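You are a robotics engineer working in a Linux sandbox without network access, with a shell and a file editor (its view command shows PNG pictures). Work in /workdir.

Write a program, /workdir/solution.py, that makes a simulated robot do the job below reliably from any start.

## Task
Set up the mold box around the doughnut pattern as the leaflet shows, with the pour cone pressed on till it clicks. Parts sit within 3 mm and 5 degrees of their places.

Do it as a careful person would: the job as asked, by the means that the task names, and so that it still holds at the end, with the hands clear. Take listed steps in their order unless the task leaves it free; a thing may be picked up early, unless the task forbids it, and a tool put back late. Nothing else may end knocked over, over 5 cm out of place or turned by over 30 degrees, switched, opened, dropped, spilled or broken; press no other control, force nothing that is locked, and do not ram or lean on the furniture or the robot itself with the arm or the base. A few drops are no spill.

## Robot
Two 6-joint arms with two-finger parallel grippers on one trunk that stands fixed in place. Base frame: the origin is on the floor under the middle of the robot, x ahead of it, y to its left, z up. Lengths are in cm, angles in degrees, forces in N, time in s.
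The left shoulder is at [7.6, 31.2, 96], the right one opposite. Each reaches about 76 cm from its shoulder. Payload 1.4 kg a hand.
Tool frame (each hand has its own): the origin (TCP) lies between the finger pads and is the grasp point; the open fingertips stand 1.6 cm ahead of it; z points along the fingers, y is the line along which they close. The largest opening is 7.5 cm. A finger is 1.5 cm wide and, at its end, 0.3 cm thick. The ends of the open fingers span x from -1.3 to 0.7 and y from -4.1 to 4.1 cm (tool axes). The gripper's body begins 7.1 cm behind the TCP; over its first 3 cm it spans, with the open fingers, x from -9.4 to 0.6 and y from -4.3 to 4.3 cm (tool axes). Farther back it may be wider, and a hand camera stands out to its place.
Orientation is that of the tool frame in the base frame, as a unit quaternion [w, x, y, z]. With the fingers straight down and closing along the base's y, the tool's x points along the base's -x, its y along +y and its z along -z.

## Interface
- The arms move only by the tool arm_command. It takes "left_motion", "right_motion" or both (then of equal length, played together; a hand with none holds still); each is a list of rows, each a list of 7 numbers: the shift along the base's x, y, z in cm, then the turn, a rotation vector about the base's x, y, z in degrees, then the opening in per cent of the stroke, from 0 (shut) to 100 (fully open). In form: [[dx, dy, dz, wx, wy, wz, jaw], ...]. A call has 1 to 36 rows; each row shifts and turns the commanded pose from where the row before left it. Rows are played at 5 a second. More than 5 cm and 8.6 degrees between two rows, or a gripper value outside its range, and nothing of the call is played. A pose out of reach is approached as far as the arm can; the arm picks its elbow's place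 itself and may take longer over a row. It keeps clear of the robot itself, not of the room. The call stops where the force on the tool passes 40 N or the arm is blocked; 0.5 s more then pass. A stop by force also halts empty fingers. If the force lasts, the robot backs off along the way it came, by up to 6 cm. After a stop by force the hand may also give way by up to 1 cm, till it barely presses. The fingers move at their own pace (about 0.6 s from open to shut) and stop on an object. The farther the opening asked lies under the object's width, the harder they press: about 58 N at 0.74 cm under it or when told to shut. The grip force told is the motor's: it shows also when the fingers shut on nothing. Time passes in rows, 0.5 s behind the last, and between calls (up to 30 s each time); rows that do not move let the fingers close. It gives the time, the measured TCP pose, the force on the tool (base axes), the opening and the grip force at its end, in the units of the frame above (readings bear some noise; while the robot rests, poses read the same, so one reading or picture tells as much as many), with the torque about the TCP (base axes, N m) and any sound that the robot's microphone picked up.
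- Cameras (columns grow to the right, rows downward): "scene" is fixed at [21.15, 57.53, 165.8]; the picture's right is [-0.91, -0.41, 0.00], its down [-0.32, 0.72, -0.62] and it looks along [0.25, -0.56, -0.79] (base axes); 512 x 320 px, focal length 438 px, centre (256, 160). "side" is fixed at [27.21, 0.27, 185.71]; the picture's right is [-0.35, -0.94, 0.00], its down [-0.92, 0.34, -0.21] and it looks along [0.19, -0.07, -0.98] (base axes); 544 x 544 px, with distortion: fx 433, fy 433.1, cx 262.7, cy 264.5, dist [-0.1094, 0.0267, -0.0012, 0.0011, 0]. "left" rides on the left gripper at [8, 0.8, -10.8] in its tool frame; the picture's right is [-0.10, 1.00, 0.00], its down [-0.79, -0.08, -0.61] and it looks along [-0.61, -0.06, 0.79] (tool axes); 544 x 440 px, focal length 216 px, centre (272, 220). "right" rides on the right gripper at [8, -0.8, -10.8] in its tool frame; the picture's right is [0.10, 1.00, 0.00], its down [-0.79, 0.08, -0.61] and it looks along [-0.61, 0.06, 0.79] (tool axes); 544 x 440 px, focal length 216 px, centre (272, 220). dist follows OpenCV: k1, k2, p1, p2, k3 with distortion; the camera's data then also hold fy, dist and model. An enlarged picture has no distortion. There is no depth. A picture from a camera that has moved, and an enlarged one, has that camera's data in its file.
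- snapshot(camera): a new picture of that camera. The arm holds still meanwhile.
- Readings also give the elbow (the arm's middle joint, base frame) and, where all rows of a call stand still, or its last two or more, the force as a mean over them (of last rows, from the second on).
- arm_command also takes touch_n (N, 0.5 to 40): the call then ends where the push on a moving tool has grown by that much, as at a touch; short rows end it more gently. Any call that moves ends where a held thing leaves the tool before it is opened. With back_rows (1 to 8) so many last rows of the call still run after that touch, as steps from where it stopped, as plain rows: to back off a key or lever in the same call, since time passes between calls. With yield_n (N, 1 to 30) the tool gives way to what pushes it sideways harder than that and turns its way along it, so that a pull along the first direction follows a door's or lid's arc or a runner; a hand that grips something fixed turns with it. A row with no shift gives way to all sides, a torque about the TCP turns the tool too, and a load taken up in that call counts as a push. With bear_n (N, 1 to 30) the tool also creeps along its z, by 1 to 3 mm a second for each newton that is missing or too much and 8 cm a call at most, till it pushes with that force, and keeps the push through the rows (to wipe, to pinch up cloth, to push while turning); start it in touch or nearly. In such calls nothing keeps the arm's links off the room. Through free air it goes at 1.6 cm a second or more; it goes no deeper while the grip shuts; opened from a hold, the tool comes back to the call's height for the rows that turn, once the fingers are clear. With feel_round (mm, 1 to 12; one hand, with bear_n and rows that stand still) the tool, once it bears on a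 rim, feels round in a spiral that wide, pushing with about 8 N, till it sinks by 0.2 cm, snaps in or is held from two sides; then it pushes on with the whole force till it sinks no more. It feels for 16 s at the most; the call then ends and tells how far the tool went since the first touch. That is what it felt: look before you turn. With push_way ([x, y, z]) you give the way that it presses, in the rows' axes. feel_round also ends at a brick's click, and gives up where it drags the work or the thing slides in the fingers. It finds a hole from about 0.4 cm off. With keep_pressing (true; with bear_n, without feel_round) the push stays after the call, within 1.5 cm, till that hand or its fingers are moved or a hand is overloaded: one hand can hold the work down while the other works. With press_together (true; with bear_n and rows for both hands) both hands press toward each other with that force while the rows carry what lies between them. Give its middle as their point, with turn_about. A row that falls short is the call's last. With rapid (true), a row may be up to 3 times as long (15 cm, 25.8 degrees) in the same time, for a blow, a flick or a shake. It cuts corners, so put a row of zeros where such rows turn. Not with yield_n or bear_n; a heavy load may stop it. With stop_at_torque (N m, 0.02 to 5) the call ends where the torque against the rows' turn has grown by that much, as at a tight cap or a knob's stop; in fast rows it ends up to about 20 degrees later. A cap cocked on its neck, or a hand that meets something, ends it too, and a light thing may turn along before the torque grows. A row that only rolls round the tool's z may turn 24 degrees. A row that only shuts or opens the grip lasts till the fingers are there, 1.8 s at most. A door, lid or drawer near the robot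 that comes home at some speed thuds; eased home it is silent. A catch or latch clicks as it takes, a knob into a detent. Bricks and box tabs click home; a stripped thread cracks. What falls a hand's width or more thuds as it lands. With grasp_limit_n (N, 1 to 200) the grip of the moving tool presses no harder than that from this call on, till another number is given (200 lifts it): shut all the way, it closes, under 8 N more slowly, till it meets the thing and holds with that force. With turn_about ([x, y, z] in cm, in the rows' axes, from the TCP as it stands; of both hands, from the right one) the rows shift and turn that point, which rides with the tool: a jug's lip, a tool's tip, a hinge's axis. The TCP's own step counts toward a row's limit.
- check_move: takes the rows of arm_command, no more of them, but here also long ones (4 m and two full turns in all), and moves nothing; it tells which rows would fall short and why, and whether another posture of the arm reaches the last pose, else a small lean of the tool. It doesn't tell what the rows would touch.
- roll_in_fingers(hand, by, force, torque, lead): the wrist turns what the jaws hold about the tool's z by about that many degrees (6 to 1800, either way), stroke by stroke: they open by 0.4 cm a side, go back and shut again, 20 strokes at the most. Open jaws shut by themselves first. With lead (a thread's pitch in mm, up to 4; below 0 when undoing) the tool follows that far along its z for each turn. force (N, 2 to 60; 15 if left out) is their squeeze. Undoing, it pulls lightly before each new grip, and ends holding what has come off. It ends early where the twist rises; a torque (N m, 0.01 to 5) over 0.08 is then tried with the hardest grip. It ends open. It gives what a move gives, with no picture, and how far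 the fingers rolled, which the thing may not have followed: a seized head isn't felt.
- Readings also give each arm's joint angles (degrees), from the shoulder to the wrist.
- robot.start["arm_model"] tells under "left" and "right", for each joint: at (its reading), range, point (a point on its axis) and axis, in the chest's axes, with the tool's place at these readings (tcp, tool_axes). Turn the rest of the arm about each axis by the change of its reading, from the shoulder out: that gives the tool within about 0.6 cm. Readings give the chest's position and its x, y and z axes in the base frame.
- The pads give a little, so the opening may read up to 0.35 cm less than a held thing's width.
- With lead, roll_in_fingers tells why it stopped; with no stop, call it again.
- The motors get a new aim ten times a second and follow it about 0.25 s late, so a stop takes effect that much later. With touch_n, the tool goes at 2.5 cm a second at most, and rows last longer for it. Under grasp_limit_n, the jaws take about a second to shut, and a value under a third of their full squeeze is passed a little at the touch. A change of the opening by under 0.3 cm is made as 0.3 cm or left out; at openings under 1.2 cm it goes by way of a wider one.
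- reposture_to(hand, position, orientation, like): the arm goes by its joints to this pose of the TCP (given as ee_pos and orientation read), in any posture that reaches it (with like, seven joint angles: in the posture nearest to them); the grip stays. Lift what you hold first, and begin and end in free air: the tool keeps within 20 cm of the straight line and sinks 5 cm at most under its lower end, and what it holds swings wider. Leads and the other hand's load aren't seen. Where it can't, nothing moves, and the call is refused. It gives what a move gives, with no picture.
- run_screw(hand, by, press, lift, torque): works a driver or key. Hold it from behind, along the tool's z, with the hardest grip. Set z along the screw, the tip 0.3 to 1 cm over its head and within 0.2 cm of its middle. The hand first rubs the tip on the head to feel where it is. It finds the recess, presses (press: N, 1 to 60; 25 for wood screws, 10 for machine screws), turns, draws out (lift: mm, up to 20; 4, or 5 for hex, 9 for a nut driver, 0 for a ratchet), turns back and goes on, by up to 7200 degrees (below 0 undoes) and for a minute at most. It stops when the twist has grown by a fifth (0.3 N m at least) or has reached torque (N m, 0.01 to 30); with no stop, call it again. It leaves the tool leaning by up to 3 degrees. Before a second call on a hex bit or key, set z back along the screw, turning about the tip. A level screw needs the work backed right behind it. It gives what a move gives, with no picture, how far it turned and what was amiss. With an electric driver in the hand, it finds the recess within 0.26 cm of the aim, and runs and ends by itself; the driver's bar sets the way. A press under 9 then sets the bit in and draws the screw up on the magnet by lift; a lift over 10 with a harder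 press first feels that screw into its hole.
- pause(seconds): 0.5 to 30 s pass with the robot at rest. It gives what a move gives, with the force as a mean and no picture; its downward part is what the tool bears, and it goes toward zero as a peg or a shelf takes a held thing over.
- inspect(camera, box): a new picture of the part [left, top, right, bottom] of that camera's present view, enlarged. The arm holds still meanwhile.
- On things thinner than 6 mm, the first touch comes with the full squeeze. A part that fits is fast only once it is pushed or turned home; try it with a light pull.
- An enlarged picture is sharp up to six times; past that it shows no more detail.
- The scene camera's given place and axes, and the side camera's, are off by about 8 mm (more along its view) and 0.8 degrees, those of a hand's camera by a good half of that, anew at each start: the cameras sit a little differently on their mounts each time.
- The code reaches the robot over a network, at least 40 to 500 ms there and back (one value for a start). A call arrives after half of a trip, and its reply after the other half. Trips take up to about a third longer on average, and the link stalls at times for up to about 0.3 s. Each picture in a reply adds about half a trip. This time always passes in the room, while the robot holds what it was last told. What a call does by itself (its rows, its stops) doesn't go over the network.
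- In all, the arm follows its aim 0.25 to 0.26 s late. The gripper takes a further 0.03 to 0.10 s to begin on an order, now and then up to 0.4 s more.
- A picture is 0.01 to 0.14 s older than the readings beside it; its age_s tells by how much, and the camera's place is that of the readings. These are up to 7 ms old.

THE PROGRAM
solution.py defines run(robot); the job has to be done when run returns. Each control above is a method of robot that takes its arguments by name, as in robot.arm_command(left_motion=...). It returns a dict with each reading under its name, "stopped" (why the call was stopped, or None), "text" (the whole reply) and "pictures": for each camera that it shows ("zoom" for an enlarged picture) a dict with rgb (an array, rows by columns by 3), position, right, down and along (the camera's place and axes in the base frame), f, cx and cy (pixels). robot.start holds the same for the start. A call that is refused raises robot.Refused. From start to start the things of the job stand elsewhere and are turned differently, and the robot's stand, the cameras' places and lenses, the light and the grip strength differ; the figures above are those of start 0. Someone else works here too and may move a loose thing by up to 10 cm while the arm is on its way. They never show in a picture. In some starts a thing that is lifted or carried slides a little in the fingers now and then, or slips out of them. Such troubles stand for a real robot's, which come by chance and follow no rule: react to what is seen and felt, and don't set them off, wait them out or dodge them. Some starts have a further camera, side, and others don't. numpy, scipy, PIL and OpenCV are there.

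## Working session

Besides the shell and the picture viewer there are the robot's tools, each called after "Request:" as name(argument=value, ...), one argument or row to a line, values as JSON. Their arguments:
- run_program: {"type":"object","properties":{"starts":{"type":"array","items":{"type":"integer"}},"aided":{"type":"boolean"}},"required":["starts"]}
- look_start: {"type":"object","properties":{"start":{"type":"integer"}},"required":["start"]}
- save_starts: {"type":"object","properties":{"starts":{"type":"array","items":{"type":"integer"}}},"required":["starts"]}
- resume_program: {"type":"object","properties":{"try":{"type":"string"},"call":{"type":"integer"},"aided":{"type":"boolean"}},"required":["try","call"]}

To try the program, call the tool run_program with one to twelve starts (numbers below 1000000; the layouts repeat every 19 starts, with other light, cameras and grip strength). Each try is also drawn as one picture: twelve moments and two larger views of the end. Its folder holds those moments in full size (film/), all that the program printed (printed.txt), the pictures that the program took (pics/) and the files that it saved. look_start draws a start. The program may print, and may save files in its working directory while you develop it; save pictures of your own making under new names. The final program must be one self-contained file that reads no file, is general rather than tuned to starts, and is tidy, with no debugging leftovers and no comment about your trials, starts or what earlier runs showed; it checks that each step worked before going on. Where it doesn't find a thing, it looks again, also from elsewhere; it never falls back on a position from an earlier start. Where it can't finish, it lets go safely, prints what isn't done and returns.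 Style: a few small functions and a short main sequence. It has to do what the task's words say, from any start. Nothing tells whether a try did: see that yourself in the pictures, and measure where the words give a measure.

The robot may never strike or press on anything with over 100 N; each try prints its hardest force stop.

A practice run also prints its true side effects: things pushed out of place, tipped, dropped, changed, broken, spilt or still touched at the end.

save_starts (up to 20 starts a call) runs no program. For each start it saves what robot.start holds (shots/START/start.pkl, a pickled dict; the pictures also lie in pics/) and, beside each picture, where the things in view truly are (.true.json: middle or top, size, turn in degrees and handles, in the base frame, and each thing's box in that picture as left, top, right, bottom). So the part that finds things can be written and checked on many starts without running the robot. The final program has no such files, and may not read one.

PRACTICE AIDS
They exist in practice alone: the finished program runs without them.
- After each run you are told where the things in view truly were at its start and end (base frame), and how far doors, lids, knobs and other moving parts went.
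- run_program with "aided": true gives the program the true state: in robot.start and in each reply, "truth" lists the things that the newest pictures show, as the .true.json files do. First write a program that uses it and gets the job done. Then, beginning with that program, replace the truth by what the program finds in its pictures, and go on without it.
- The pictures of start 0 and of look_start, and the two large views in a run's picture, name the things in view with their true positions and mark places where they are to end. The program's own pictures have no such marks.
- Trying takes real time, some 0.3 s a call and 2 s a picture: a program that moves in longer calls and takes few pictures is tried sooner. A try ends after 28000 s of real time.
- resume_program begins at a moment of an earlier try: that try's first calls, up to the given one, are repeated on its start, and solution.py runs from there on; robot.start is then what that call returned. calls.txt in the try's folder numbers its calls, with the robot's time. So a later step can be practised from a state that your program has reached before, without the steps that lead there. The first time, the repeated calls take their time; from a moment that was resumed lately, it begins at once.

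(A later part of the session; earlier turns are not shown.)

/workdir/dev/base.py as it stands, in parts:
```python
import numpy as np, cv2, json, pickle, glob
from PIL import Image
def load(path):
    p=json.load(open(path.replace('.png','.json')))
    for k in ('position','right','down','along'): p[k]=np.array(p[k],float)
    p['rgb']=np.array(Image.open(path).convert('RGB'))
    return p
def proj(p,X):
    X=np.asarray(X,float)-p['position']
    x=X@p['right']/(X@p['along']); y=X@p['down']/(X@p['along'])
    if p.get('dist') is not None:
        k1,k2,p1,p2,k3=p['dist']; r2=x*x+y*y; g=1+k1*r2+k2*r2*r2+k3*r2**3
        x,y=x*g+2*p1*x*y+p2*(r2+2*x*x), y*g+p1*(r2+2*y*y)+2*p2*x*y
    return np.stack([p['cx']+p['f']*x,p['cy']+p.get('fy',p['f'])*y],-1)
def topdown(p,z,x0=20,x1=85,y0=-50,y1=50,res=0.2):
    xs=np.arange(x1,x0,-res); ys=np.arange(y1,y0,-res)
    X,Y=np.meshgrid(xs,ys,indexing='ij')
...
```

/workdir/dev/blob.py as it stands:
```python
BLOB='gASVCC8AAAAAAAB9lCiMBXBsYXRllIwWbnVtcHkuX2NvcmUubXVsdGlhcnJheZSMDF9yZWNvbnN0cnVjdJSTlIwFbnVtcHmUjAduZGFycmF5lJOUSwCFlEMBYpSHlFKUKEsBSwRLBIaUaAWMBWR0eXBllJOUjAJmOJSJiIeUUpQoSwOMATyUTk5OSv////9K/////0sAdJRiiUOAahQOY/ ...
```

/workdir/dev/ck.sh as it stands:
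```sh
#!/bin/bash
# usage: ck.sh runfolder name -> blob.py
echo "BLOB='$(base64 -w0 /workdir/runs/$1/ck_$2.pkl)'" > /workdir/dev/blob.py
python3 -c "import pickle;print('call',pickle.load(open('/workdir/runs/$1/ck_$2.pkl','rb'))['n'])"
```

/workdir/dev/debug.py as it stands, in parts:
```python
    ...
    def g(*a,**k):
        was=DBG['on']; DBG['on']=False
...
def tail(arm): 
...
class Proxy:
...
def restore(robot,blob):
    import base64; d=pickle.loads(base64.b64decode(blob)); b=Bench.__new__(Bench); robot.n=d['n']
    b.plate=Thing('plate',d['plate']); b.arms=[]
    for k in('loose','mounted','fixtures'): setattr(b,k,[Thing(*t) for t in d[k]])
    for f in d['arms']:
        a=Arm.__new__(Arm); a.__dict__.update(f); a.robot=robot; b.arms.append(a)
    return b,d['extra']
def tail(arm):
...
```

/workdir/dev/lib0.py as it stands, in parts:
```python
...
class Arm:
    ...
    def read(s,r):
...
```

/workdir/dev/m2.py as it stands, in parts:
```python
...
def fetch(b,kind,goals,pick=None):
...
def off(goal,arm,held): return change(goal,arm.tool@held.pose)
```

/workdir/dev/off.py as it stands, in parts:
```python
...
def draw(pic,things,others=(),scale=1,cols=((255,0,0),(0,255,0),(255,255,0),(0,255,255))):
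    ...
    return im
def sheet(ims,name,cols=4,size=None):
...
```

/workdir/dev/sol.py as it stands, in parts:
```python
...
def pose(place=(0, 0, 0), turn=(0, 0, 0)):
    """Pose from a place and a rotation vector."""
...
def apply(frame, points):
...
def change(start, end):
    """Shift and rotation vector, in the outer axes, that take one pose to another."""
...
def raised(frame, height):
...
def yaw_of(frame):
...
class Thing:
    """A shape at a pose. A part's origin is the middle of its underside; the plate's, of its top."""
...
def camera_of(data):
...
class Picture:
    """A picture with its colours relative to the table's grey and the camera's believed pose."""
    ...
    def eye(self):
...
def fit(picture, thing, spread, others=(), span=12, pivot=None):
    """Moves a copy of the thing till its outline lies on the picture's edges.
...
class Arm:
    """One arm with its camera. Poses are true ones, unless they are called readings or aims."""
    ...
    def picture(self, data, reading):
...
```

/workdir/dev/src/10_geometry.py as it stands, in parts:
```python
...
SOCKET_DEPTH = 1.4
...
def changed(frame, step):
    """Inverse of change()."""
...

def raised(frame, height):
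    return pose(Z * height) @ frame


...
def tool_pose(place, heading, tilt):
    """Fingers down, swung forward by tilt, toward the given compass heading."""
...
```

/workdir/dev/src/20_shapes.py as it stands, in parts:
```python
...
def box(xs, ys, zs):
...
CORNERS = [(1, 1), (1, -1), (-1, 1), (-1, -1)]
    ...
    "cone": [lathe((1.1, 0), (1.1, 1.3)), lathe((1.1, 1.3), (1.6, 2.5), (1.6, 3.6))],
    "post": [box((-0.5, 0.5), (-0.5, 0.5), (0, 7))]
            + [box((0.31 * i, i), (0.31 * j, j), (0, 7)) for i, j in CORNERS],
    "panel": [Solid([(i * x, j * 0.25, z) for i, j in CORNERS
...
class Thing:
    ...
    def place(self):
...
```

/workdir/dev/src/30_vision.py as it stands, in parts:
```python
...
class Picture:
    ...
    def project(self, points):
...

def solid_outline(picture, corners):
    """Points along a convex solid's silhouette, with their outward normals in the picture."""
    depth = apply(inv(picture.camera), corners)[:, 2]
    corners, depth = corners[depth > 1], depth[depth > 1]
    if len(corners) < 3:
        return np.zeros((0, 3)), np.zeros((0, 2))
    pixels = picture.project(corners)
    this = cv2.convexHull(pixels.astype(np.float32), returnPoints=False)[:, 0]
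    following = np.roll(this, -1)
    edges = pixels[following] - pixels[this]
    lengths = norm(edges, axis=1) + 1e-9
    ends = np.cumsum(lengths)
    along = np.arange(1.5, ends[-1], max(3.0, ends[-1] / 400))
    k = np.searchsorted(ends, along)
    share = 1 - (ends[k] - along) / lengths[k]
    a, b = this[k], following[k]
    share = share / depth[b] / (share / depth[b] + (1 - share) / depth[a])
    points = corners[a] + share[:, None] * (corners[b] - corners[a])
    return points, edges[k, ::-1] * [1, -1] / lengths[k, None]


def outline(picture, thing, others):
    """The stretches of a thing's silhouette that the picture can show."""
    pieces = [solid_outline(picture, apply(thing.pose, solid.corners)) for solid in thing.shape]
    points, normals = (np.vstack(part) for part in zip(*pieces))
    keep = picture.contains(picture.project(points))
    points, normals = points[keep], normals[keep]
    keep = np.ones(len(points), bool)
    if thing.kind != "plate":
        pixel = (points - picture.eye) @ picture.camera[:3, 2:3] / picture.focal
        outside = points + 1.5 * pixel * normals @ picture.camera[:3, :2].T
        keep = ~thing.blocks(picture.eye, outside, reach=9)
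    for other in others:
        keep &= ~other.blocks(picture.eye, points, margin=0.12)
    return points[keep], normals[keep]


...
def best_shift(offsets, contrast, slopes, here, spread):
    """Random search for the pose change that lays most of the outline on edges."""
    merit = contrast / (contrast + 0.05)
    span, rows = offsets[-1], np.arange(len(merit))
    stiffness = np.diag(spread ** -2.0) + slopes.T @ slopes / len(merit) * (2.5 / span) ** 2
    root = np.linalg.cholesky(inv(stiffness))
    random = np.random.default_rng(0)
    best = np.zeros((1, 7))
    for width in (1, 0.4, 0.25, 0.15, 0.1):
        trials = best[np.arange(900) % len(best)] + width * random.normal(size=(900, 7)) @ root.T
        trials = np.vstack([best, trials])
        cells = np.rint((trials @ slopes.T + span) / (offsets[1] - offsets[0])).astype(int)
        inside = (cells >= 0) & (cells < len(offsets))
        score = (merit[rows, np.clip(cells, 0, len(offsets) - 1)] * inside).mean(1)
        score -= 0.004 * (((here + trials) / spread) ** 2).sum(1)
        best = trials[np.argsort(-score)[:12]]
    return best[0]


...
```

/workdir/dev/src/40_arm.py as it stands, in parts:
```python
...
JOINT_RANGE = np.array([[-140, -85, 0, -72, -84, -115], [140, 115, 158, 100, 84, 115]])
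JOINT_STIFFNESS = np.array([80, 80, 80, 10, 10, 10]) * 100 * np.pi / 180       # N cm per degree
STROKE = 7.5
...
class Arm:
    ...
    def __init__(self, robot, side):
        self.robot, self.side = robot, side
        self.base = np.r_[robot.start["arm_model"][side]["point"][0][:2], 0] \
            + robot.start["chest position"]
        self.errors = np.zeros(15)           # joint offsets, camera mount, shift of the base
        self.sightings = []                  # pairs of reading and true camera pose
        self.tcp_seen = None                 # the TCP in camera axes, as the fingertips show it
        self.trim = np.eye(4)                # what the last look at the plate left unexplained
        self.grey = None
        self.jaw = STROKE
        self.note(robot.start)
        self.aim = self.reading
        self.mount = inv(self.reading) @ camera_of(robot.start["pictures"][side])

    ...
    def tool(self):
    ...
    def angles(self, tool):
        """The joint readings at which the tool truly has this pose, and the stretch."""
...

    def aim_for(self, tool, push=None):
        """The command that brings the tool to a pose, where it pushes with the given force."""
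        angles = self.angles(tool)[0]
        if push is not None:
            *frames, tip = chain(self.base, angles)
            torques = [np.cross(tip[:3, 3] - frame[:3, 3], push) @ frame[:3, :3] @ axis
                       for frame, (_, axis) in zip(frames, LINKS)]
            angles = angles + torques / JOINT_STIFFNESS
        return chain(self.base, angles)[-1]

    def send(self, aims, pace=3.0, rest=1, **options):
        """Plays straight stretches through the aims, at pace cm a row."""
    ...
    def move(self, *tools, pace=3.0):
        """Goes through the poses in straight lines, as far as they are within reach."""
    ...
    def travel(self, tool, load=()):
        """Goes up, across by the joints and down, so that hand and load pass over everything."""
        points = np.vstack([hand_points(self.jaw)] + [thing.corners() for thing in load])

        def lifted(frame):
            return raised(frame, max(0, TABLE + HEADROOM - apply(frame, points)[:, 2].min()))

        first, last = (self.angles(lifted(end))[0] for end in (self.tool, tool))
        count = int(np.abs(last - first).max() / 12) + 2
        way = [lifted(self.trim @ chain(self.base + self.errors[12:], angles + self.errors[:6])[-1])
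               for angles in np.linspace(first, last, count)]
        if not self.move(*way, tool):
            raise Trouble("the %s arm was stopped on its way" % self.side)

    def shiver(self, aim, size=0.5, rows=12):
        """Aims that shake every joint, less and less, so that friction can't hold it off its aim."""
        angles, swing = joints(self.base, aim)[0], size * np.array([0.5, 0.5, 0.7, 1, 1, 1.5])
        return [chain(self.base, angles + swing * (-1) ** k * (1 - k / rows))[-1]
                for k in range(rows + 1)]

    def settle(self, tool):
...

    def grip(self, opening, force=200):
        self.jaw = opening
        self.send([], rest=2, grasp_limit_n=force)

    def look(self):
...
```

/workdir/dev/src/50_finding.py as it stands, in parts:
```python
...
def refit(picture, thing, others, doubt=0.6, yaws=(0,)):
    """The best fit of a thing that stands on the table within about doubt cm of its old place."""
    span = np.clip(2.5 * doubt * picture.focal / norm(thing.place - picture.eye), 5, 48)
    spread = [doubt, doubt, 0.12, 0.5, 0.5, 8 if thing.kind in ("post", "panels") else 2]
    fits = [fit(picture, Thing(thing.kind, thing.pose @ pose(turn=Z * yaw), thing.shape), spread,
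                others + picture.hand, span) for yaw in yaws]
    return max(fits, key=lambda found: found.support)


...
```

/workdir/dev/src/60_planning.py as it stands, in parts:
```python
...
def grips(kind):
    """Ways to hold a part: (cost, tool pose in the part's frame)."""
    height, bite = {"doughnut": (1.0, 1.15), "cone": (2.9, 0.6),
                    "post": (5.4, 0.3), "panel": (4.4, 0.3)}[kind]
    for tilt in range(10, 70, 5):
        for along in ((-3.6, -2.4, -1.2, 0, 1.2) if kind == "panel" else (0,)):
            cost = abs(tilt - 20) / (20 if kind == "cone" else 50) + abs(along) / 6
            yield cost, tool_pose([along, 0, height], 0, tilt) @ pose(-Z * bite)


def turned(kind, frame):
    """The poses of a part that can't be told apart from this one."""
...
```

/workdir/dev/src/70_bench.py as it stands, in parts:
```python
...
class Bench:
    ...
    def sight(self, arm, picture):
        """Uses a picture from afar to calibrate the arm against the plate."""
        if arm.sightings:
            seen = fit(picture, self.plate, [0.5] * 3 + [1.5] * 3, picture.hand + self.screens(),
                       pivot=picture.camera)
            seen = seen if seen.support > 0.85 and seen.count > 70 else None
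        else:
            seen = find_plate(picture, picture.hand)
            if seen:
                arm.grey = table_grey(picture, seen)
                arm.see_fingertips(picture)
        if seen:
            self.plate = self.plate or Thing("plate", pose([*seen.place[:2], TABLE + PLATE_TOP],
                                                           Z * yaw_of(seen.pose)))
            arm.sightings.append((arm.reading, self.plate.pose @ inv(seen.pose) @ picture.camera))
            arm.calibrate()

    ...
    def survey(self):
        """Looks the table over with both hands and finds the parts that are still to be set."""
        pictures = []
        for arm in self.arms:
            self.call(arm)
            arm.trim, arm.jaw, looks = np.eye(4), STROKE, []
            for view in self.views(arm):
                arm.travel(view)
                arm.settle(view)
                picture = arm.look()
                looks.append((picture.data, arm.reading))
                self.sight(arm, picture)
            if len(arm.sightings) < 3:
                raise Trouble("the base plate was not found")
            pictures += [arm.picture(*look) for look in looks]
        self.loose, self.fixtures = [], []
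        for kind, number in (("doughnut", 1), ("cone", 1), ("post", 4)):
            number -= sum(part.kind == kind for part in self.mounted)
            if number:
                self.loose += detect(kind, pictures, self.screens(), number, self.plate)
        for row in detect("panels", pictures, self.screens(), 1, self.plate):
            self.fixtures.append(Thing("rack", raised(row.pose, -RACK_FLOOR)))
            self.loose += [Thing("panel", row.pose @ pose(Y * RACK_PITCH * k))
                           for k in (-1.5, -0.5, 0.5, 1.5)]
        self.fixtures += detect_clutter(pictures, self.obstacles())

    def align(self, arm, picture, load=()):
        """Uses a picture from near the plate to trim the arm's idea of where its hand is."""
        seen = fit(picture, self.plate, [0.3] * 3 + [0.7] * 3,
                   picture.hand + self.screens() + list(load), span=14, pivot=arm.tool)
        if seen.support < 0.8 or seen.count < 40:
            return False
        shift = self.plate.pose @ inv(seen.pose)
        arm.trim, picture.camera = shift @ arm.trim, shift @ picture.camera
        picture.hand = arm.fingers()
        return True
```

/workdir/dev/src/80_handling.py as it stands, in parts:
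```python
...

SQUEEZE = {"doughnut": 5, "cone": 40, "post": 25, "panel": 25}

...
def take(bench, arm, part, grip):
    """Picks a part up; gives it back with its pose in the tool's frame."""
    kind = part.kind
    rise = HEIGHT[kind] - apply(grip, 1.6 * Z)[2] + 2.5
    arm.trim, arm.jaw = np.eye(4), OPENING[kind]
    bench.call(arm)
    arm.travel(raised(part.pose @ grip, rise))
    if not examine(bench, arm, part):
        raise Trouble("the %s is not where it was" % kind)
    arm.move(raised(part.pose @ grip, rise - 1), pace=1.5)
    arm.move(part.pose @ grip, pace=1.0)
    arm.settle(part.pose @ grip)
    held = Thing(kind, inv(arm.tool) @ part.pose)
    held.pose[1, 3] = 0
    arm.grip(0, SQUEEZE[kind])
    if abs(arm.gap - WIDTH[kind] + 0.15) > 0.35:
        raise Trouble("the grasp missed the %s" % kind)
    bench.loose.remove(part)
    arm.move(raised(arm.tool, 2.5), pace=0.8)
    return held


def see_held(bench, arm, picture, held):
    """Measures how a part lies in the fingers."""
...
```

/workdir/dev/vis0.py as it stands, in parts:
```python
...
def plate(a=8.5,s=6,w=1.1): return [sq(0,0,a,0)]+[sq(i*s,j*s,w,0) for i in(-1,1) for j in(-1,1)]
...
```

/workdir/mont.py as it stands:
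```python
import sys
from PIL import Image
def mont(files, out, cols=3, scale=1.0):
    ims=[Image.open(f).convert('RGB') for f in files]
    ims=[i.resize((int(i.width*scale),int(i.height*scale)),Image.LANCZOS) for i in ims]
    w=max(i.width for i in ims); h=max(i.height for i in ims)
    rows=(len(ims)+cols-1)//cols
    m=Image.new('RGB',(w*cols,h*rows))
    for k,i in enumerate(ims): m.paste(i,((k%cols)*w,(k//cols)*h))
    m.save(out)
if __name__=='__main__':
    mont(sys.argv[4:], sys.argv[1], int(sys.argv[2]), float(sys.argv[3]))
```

View /workdir/pics/a.png

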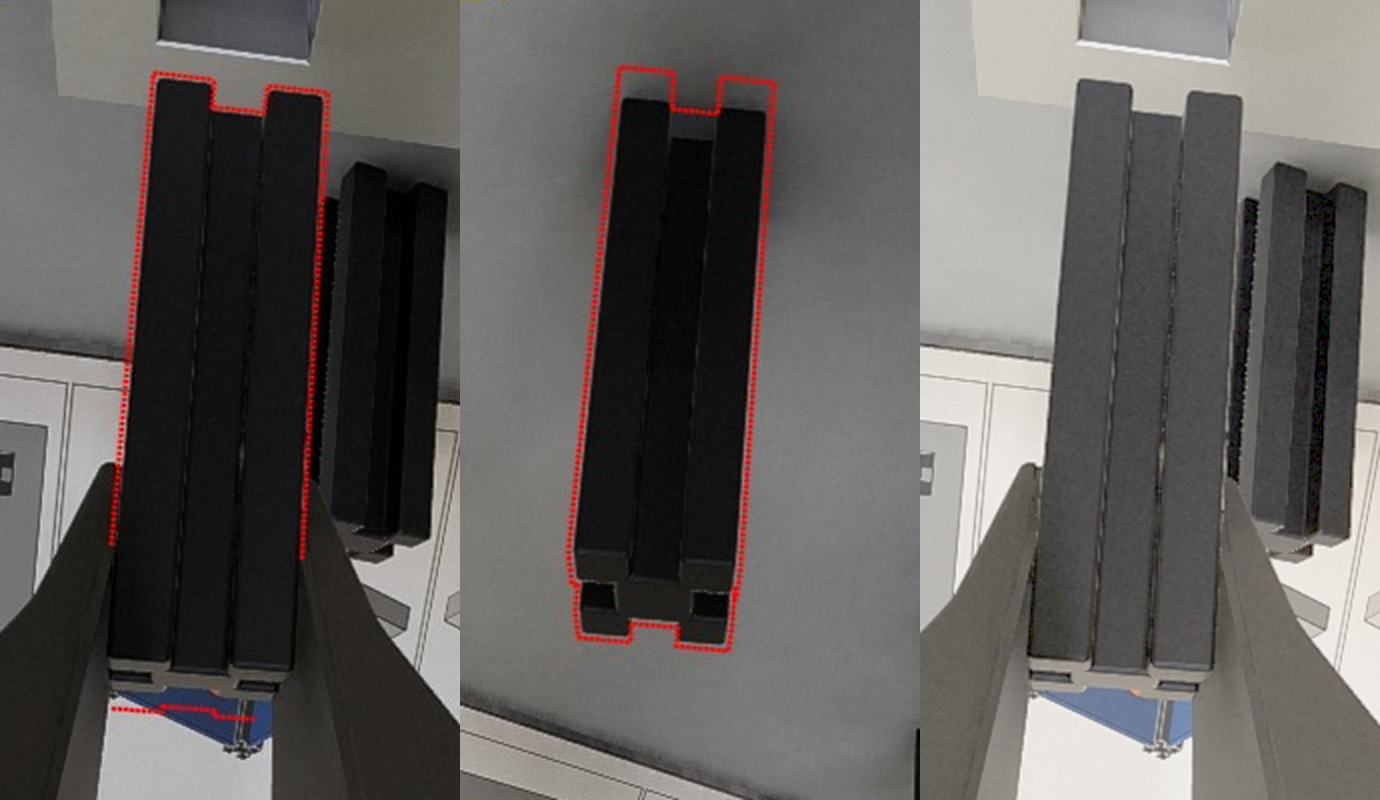

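```bash
cd /workdir/dev; ls ../runs/012_start0/pics/*.png | tail -7; cat > t14.py <<'E'
from off import *
from base import load
ck=pickle.load(open('/workdir/runs/012_start0/ck_posts.pkl','rb'))
a=Arm.__new__(Arm); a.__dict__.update(ck['arms'][1]); a.trim=np.eye(4); plate=Thing('plate',ck['plate']); print(a.errors,a.tcp_seen, plate.place, yaw_of(plate.pose))
W=plate.pose@inv(pose([52.8,5.5,76.2]))
F=sorted(glob.glob('/workdir/runs/012_start0/pics/*.png'))[-6:]; ims=[]
for k,tp in ((0,pose([55.7,-13.7,74],Z*31)),(4,pose([58.9,-.6,76.7]))):
    d=load(F[k]); dz=load(F[k+1]); p=a.picture(d,camera_of(d)@inv(a.mount)); scr=[Thing(t[0],plate.pose@t[1]) for t in ck['mounted']]
    f=fit(p,plate,[.5]*3+[1]*3,p.hand+scr,span=16); print(f.support,f.count,change(plate.pose,f.pose),d['f'],dz['f'],dz['cx'],dz['cy'])
    p.camera=plate.pose@inv(f.pose)@p.camera; z=Picture(dz,p.camera,a.grey,[])
    t=Thing('post',W@tp); g=fit(z,t,[.5,.5,.5,.3,.3,2],[],span=12); print(change(t.pose,g.pose),g.support,g.swell)
    ims+=[draw(p,[plate,t],p.hand),draw(z,[plate,t])]
sheet(ims,'a',2,(816,660))
E
python3 t14.py
```

```text
../runs/012_start0/pics/132_zoom.png
../runs/012_start0/pics/139_right.png
../runs/012_start0/pics/140_zoom.png
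../runs/012_start0/pics/149_right.png
../runs/012_start0/pics/150_zoom.png
../runs/012_start0/pics/153_right.png
../runs/012_start0/pics/154_zoom.png
[ 2.56 -1.12  3.16 -0.27 -0.41  1.67  0.3   0.04 -0.1  -0.29  0.59  0.11  2.17 -1.66 -0.29] [-0.37 -0.32 13.56] [52.21  6.2  76.2 ] 2.5364316403389786
0.9870373 245.7723 [-0.22 -0.23 -0.26  0.77 -0.58  0.43] 215.6 563.9 269.4 499.8
[ 0.14  0.27 -0.14  0.   -0.02  1.62] 0.86862063 -0.1031145369701402
0.61926866 42.729538 [ 0.13  0.04 -0.06  0.22 -0.25 -0.22] 215.6 616.0 286.3 337.1
[ 0.15 -0.06 -0.21 -0.15 -0.01 -1.33] 0.562251 -0.4731473861152543
```

View /workdir/pics/a.png

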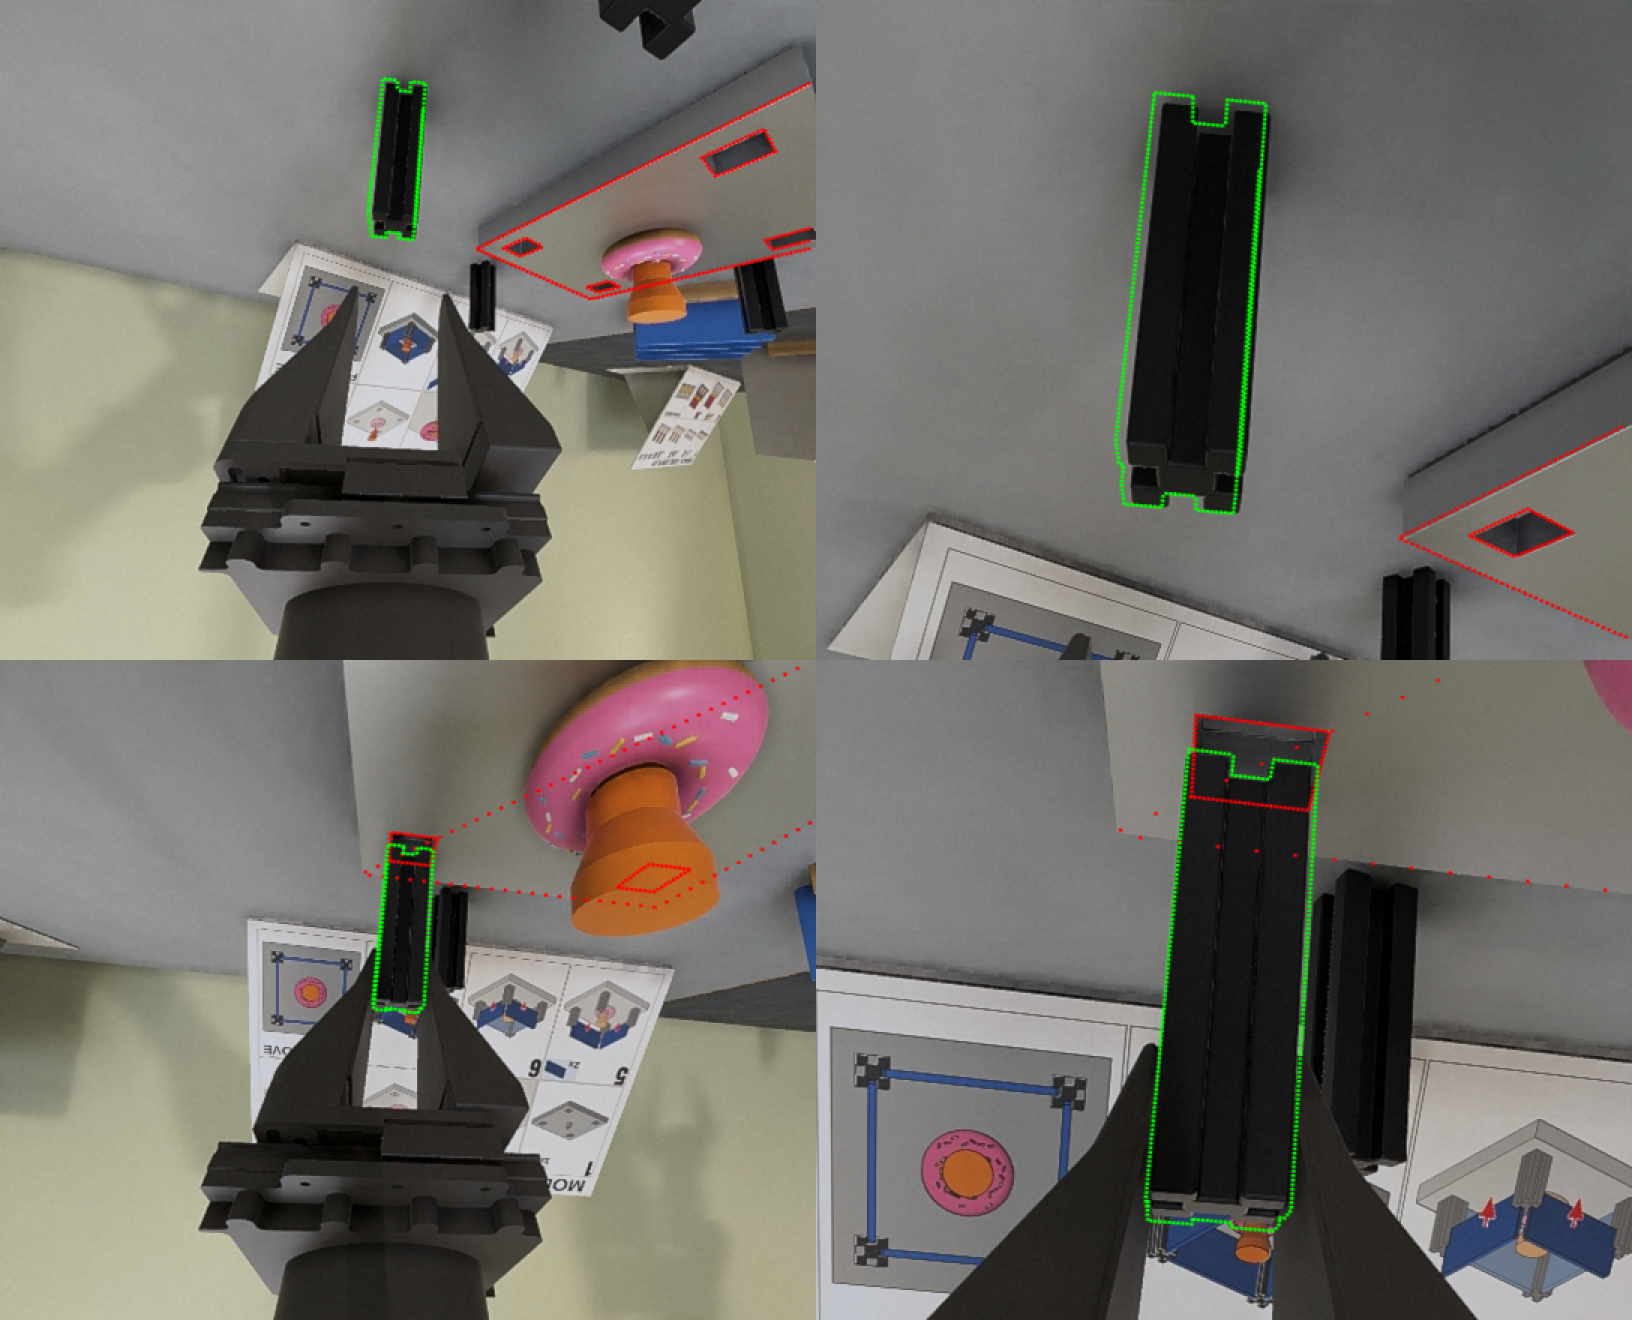

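```bash
cd /workdir/dev; python3 - <<'E'
s=open('src/30_vision.py').read()
old=s[s.index("def solid_outline("):s.index("def outline(")]
new='''def solid_outline(picture, corners):
    """Points along a convex solid's silhouette, with their outward normals in the picture."""
    depth = apply(inv(picture.camera), corners)[:, 2] - 1
    ahead = depth > 0
    if ahead.sum() < 2:
        return np.zeros((0, 3)), np.zeros((0, 2))
    share = (depth[ahead, None] / (depth[ahead, None] - depth[~ahead]))[..., None]
    cuts = corners[ahead, None] * (1 - share) + corners[~ahead] * share
    corners = np.vstack([corners[ahead], cuts.reshape(-1, 3)])
    ring = corners[cv2.convexHull(np.float32(picture.project(corners)), returnPoints=False)[:, 0]]
    edges = np.roll(ring, -1, 0) - ring
    lengths = norm(edges, axis=1) + 1e-9
    ends = np.cumsum(lengths)
    step = 3 * norm(ring.mean(0) - picture.eye) / picture.focal
    along = np.arange(step / 2, ends[-1], step)
    k = np.searchsorted(ends, along)
    points = ring[k] + edges[k] * (1 - (ends[k] - along) / lengths[k])[:, None]
    ways = picture.project(ring[k] + edges[k]) - picture.project(ring[k])
    return points, ways[:, ::-1] * [1, -1] / (norm(ways, axis=1)[:, None] + 1e-9)


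'''
s=s.replace(old,new)
s=s.replace("merit = contrast / (contrast + 0.05)","merit = contrast / (contrast + max(0.04, np.median(contrast.max(1))))")
open('src/30_vision.py','w').write(s)
s=open('src/20_shapes.py').read()
s=s.replace("""[box((-0.5, 0.5), (-0.5, 0.5), (0, 7))]
            + [box((0.31 * i, i), (0.31 * j, j), (0, 7)) for i, j in CORNERS]""","""[box((-0.5, 0.5), (-0.5, 0.5), (0.03, 6.96))]
            + [box((0.32 * i, 0.98 * i), (0.32 * j, 0.98 * j), (0.03, 6.96)) for i, j in CORNERS]""")
open('src/20_shapes.py','w').write(s)
s=open('src/50_finding.py').read()
s=s.replace("spread = [doubt, doubt, 0.12,","spread = [doubt, doubt, 0.2,")
open('src/50_finding.py','w').write(s)
s=open('src/40_arm.py').read()
s=s.replace("np.array([80, 80, 80, 10, 10, 10]) * 100 * np.pi / 180       # N cm per degree","np.repeat([640, 80], 3)        # N cm per degree")
open('src/40_arm.py','w').write(s)
s=open('src/70_bench.py').read()
s=s.replace("def align(self, arm, picture, load=()):","def align(self, arm, picture, load=(), doubt=0.3):").replace("[0.3] * 3 + [0.7] * 3,","[doubt] * 3 + [2.5 * doubt] * 3,")
open('src/70_bench.py','w').write(s)
s=open('src/80_handling.py').read()
s=s.replace("""    picture = arm.look()
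    zoom = arm.zoom(picture, part.corners(), 30)""","""    picture = arm.look()
    bench.align(arm, picture)
    zoom = arm.zoom(picture, part.corners(), 30)""")
s=s.replace("""Z * yaw_of(seen.pose))
""","""Z * yaw_of(seen.pose))
    arm.trim = raised(arm.trim, part.place[2] - seen.place[2])
""")
open('src/80_handling.py','w').write(s)
E
./ck.sh 012_start0 post
cat > m4.py <<'E'
def run(robot):
    robot=Proxy(robot); b,x=restore(robot,BLOB); arm=b.arms[x['arm']]; held=Thing('post',x['held']); goal=x['goal']
    def at(h,dx=0,dy=0): return pose([dx,dy,h])@goal@inv(held.pose)
    arm.move(pose([-6,0,7])@at(0)); b.align(arm,arm.look(),[Thing('post',arm.tool@held.pose)])
    arm.move(at(4)); arm.settle(at(4)); p=arm.look(); b.align(arm,p,[Thing('post',arm.tool@held.pose)],.12); see_held(b,arm,p,held); DBG['on']=False
    for dx,dy in ((0,0),(.2,0),(-.2,.1),(0,-.2)):
        arm.move(at(2.0,dx,dy)); arm.settle(at(1.7,dx,dy)); print('from',off(goal,arm,held))
        arm.send([],rest=2,bear_n=8,feel_round=4,push_way=[0,0,-1]); arm.aim=arm.reading; print('   ',off(goal,arm,held),arm.force,tail(arm))
        arm.move(raised(arm.tool,2.2),pace=.5); arm.move(at(4)); arm.settle(at(4)); h=held.pose.copy(); p=arm.look(); b.align(arm,p,[Thing('post',arm.tool@held.pose)],.12); see_held(b,arm,p,held); print('    slid',change(h,held.pose))
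E
sed -i 's/\[:200\]/[:330]/' debug.py; ./build.sh debug.py m2.py blob.py m4.py
```

```text
call 126
```

Request:
resume_program(
  try="012_start0",
  call=126,
)

```text
start 0: the program ran to its end; ended at 359 s after 38 calls; force stops 0; side effects: mold post2 is still touched; picture: runs/014_start0/film.png
truly, at the start (base frame, cm): doughnut pattern middle [42.8, -25.4, 74.9], turned 26.0 degrees; corner post middle [49.6, 17.4, 77.5], turned -23.0 degrees; corner post middle [66.3, 2.7, 77.5], turned -17.0 degrees; corner post middle [55.7, -13.7, 77.5], turned 31.0 degrees; corner post middle [45.2, -13.8, 77.5], turned -169.0 degrees; mold panel middle [59.6, 33.8, 77.3], turned -23.0 degrees; mold panel middle [58.2, 30.5, 77.3], turned -23.0 degrees; mold panel middle [56.8, 27.2, 77.3], turned -23.0 degrees; mold panel middle [55.4, 23.9, 77.3], turned -23.0 degrees; pour cone middle [46.2, -7.9, 75.8], turned 124.0 degrees; letter c block middle [41.8, -43.5, 75.6], turned -90.0 degrees; letter a block middle [41.8, -36.0, 75.6], turned -90.0 degrees; display sign middle [49.8, 61.2, 83.5], turned 180.0 degrees; letter t block middle [50.3, -43.5, 75.6], turned -90.0 degrees; letter m block middle [50.3, -36.0, 75.6], turned -90.0 degrees; tube lid middle [40.8, 71.0, 74.7], turned 180.0 degrees
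truly, at the end (base frame, cm): doughnut pattern middle [52.9, 5.5, 77.1], turned 44.0 degrees; corner post middle [49.6, 17.4, 77.5], turned -23.0 degrees; corner post middle [66.3, 2.7, 77.5], turned -17.0 degrees; corner post middle [57.0, -0.4, 84.1], turned -2.0 degrees; corner post middle [45.2, -13.8, 77.5], turned -169.0 degrees; mold panel middle [59.6, 33.8, 77.3], turned -23.0 degrees; mold panel middle [58.2, 30.5, 77.3], turned -23.0 degrees; mold panel middle [56.8, 27.2, 77.3], turned -23.0 degrees; mold panel middle [55.4, 23.9, 77.3], turned -23.0 degrees; pour cone middle [52.8, 5.5, 79.9], turned 173.0 degrees; mold base middle [52.8, 5.5, 76.5], turned -90.0 degrees; leaflet middle [83.7, 6.5, 87.3], turned -91.0 degrees; slotted block middle [57.5, 28.9, 74.8], turned -113.0 degrees; display sign middle [49.8, 61.2, 83.5], turned 180.0 degrees; letter m block middle [50.3, -36.0, 75.6], turned -90.0 degrees; sign rest middle [49.8, 61.5, 75.0], turned -90.0 degrees
  fit 1 plate 0.89 144 sw 0.0 [-0.    0.02  0.03 -0.43 -0.17 -0.03]
  fit 2 plate 0.95 126 sw -0.1 [-0.09  0.01  0.01 -0.01 -0.11  0.08]
  fit 3 post 0.75 178 sw -0.3 [-0.15 -0.    0.04 -0.07 -1.43  0.04]
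from [-0.19 -0.16  1.43 -0.32  0.54  0.02]
    [-0.02  0.13 -0.43  0.73 -3.25 -1.04] [-0.3 -1.   7.2] the right tool went since the first touch: [0.03, -0.05, -0.12]
    slid [ 0.06 -0.02 -0.03  0.16  0.41 -0.15]
from [-0.58 -0.11  1.13 -0.19  1.55  1.09]
    [-0.37  0.21  0.84  1.1  -2.56 -0.62] [5.2 2.2 7.9] the right tool went since the first touch: [0.11, -0.06, -0.19]
    slid [ 0.43  0.01 -0.48  0.04  3.47 -0.02]
from [-2.12 -0.91  0.58 -1.86  3.8   0.47]
    [-0.99 -0.77  0.13 -1.47  1.84 -0.23] [-0.7 -1.4  1.1] the right tool went since the first touch: [0.87, 0.05, -0.55] stopped in row 2 (right hand): it sank and bears again, or is held from two sides; the commanded pose is now the measured one
    slid [0. 0. 0. 0. 0. 0.]
from [-0.27 -0.21  1.49 -0.21  0.66  0.21]
    [ 0.61  0.12 -2.88  0.33  4.27 -0.48] [-0.6 -1.   0.3] the right tool went since the first touch: [1.24, 0.11, -2.96] stopped in row 2 (right hand): it sank and bears again, or is held from two sides; the commanded pose is now the measured one
    slid [0. 0. 0. 0. 0. 0.]
```

```bash
cd /workdir; python3 mont.py pics/a.png 5 0.62 $(ls runs/014_start0/pics/*zoom.png | tail -5) $(ls runs/014_start0/pics/*right.png | tail -5); grep -E "^---|right_ee_pos|right_joint|right_ft|right_finger_gap|right_gripper" runs/014_start0/replies.txt | paste - - - - - - | sed 's/right_//g' | cut -c1-230 | head -16
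```

```text
--- 127 arm_command	ee_pos: [52.61, 0.62, 88.67]	ft_force: [4.1, 3.4, -0.4]	finger_gap: 1.96	gripper_force: 22.7	joint angles: [38.2, 44.5, 0.0, 69.9, 30.7, 113.8, 28.8]
--- 129 arm_command	ee_pos: [58.59, 0.08, 86.05]	ft_force: [-7.5, -4.7, -1.1]	finger_gap: 1.96	gripper_force: 22.7	joint angles: [33.9, 58.0, 0.0, 52.0, 33.1, 111.7, 25.8]
--- 130 arm_command	ee_pos: [58.4, 0.04, 85.62]	ft_force: [0.0, -0.4, -1.7]	finger_gap: 1.96	gripper_force: 22.7	joint angles: [33.9, 58.2, 0.0, 52.3, 33.1, 111.4, 25.4]
--- 133 arm_command	ee_pos: [58.4, 0.12, 84.04]	ft_force: [-5.2, -3.6, 0.2]	finger_gap: 1.96	gripper_force: 23.2	joint angles: [33.8, 59.9, 0.0, 52.2, 32.4, 110.9, 25.5]
--- 134 arm_command	ee_pos: [58.35, 0.1, 83.27]	ft_force: [-0.3, 0.2, -0.3]	finger_gap: 1.96	gripper_force: 22.9	joint angles: [33.8, 60.6, 0.0, 52.6, 31.8, 110.7, 25.8]
--- 135 arm_command	ee_pos: [58.22, 0.38, 81.4]	ft_force: [-0.3, -1.0, 7.2]	finger_gap: 1.96	gripper_force: 23.1	joint angles: [34.6, 59.0, 0.0, 61.8, 20.9, 112.9, 26.7]
--- 136 arm_command	ee_pos: [58.13, 0.38, 82.58]	ft_force: [4.0, 0.3, -2.4]	finger_gap: 1.96	gripper_force: 22.8	joint angles: [34.5, 58.1, 0.0, 60.3, 23.7, 112.2, 26.5]
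--- 137 arm_command	ee_pos: [57.24, -0.15, 84.56]	ft_force: [-4.9, -4.5, -0.2]	finger_gap: 1.96	gripper_force: 22.9	joint angles: [33.8, 59.1, 0.0, 51.2, 37.0, 109.3, 25.8]
--- 138 arm_command	ee_pos: [57.3, -0.12, 84.51]	ft_force: [-3.8, -2.9, -0.8]	finger_gap: 1.96	gripper_force: 23.0	joint angles: [33.8, 59.6, 0.0, 50.3, 37.6, 109.2, 25.5]
--- 141 arm_command	ee_pos: [57.82, -0.02, 82.98]	ft_force: [-1.5, -1.2, 4.9]	finger_gap: 1.96	gripper_force: 22.2	joint angles: [33.6, 60.4, 0.0, 52.9, 32.8, 109.4, 25.4]
--- 142 arm_command	ee_pos: [58.11, 0.13, 82.93]	ft_force: [-5.3, -3.1, 3.7]	finger_gap: 1.96	gripper_force: 23.2	joint angles: [33.7, 60.4, 0.0, 53.4, 31.3, 109.5, 25.2]
--- 143 arm_command	ee_pos: [57.94, 0.4, 82.65]	ft_force: [5.2, 2.2, 7.9]	finger_gap: 1.96	gripper_force: 23.2	joint angles: [34.5, 57.1, 0.0, 62.4, 22.0, 112.1, 26.6]
--- 144 arm_command	ee_pos: [56.34, -0.23, 83.03]	ft_force: [0.4, 0.7, -0.5]	finger_gap: 1.96	gripper_force: 23.0	joint angles: [34.6, 56.0, 0.0, 61.3, 28.8, 110.7, 26.8]
--- 145 arm_command	ee_pos: [56.3, -0.48, 84.01]	ft_force: [-5.6, -4.1, -1.0]	finger_gap: 1.96	gripper_force: 22.5	joint angles: [33.9, 59.1, 0.0, 51.7, 39.1, 109.1, 26.4]
--- 146 arm_command	ee_pos: [56.34, -0.51, 84.04]	ft_force: [-4.1, -3.8, 0.2]	finger_gap: 1.96	gripper_force: 23.0	joint angles: [33.9, 59.2, 0.0, 51.3, 39.4, 108.9, 25.9]
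--- 149 arm_command	ee_pos: [56.86, -0.41, 82.4]	ft_force: [0.1, -0.3, 5.8]	finger_gap: 1.96	gripper_force: 22.7	joint angles: [34.4, 57.3, 0.0, 60.4, 28.0, 111.2, 25.2]
```

View /workdir/pics/a.png

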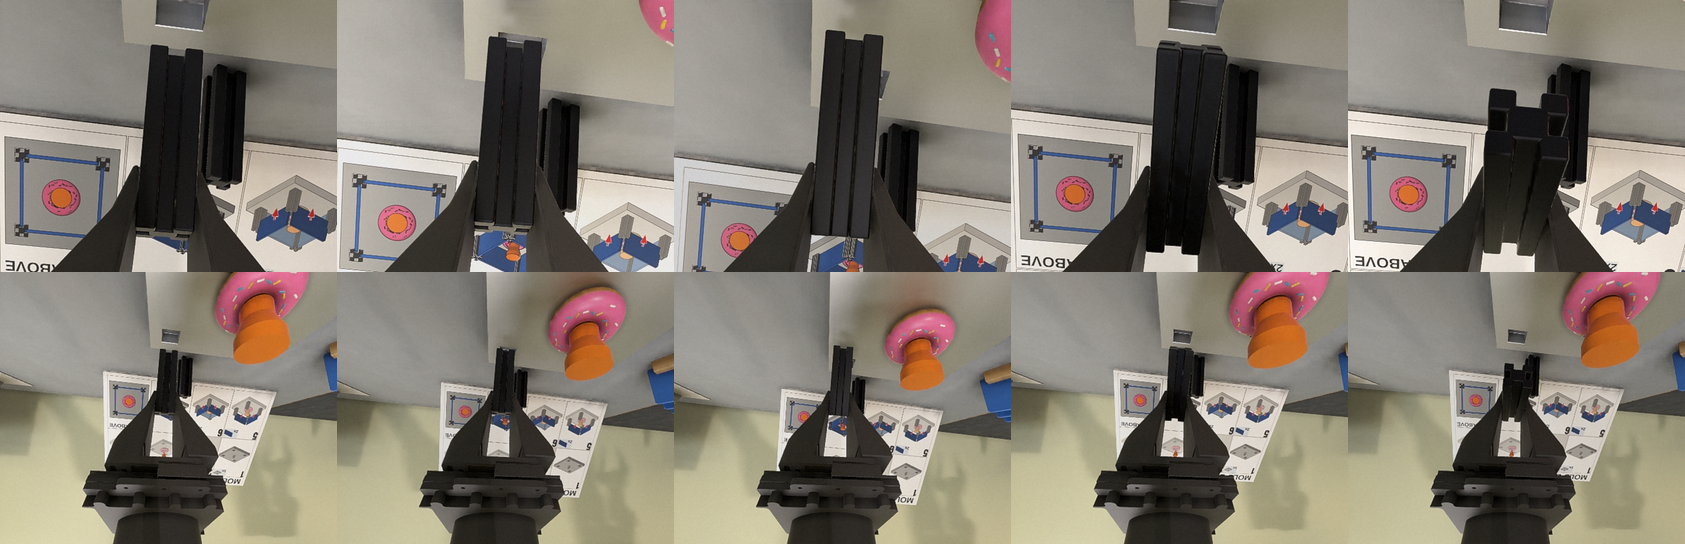

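```bash
cd /workdir/dev; python3 - <<'E'
s=open('src/40_arm.py').read()
old=s[s.index("    def shiver("):s.index("    def grip(")]
new='''    def shiver(self, tools, size, fade=False):
        """Goes through the poses, one a row, shaking every joint so that friction can't hold it."""
        aims = []
        for k, tool in enumerate(tools):
            swing = size * (-1) ** k * (1 - (k + 1) / len(tools) if fade else 1)
            aims.append(self.aim_for(tool, offset=swing * np.array([0.6, 0.6, 0.8, 1, 1, 1.5])))
        return self.send(aims + [self.aim_for(tools[-1])], pace=4)

    def settle(self, tool, within=0.08):
        """Comes to rest at a pose in free air, learning how far the joints sag below their aims."""
        for _ in range(3):
            self.shiver([tool] * 12, 0.7, fade=True)
            self.sag += 0.8 * np.clip(self.angles(tool)[0] - self.angles(self.tool)[0], -0.6, 0.6)
            if norm(change(self.tool, tool)[:3]) < within:
                break

'''
s=s.replace(old,new)
s=s.replace('''    def aim_for(self, tool, push=None):''','''    def aim_for(self, tool, push=None, offset=0):''').replace('''        angles = self.angles(tool)[0]
        if push''','''        angles = self.angles(tool)[0] + self.sag + offset
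        if push''')
s=s.replace('''        self.grey = None
''','''        self.sag = np.zeros(6)
        self.grey = None
''')
s=s.replace('''        first, last = (self.angles(lifted''','''        self.sag = np.zeros(6)
        first, last = (self.angles(lifted''')
open('src/40_arm.py','w').write(s)
s=open('src/80_handling.py').read()
s=s.replace('{"doughnut": 5, "cone": 40, "post": 25, "panel": 25}','{"doughnut": 5, "cone": 200, "post": 200, "panel": 200}')
s=s.replace("    arm.settle(part.pose @ grip)\n","    arm.shiver([part.pose @ grip] * 8, 0.5, fade=True)\n")
s=s.replace("    arm.move(raised(part.pose @ grip, rise - 1), pace=1.5)\n","    arm.settle(raised(part.pose @ grip, rise - 1), 0.2)\n")
open('src/80_handling.py','w').write(s)
s=open('src/60_planning.py').read()
s=s.replace('"post": (5.4, 0.3), "panel": (4.4, 0.3)','"post": (5.2, 0.0), "panel": (4.4, 0.0)')
open('src/60_planning.py','w').write(s)
s=open('src/10_geometry.py').read()
s=s.replace('''def raised(''','''def between(start, end, count):
    """So many poses that lead evenly from one pose up to and including another."""
    return [changed(start, change(start, end) * (k + 1) / count) for k in range(count)]


def raised(''')
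open('src/10_geometry.py','w').write(s)
s=open('debug.py').read()
s=s.replace("a.__dict__.update(f);","a.sag=np.zeros(6); a.__dict__.update(f);"); open('debug.py','w').write(s)
E
./ck.sh 012_start0 posts
cat > m4.py <<'E'
def leaning(goal,corner,lean,inset,depth):
    c=np.r_[corner,0.]; axis=np.cross(Z,c)/norm(c)
    return goal@pose(c*(1.03-inset)+Z*(SOCKET_DEPTH-depth),axis*lean)@pose(-c)
def run(robot):
    robot=Proxy(robot); b,x=restore(robot,BLOB); rng=np.random.default_rng(0)
    arm,held,goal=fetch(b,'post',turned('post',b.plate.pose@pose([6,-6,-1.4])))
    load=lambda:[Thing('post',arm.tool@held.pose)]
    at=lambda h:raised(goal,h)@inv(held.pose)
    arm.travel(pose([-5,0,6])@at(0),[held]); b.align(arm,arm.look(),load())
    for trial in range(8):
        arm.move(at(4)); arm.settle(at(4)); h=held.pose.copy(); p=arm.look(); b.align(arm,p,load(),.12); see_held(b,arm,p,held); DBG['on']=False; print('slid',change(h,held.pose))
        e=pose(rng.uniform(-1,1,3)*[.25,.25,.1]); corner=(-1,-1) if trial%2 else (-1,1)
        T=lambda *a:e@leaning(goal,corner,*a)@inv(held.pose)
        arm.move(T(14,.35,-.7)); arm.settle(T(14,.35,-.7)); print('trial',trial,e[:3,3],'miss',change(T(14,.35,-.7),arm.tool))
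        last=T(14,.35,-.7); c=np.r_[corner,0]
        for step,n in (((14,.35,.35),6),((14,-.35,.6),8),((0,-.3,.8),14),((0,0,1.6),8)):
            arm.shiver(between(last,T(*step),n),.3); last=T(*step)
            P=inv(goal)@arm.tool@held.pose; print('    ',step,apply(P,c)-c*1.03-Z*1.4,change(np.eye(4),P)[3:],arm.force,tail(arm)[:60])
        if P[2,3]<.4:
            arm.shiver([at(0)]*8,.3,True); arm.grip(3); arm.settle(raised(goal,.05)@tool_pose([0,0,5.2],0,40)); held.pose=inv(arm.tool)@goal; held.pose[1,3]=0; arm.grip(0); arm.shiver(between(at(0),at(1.8),8),.3)
        else: arm.move(raised(arm.tool,1),pace=.5)
E
./build.sh debug.py m2.py blob.py m4.py
```

```text
call 110
```

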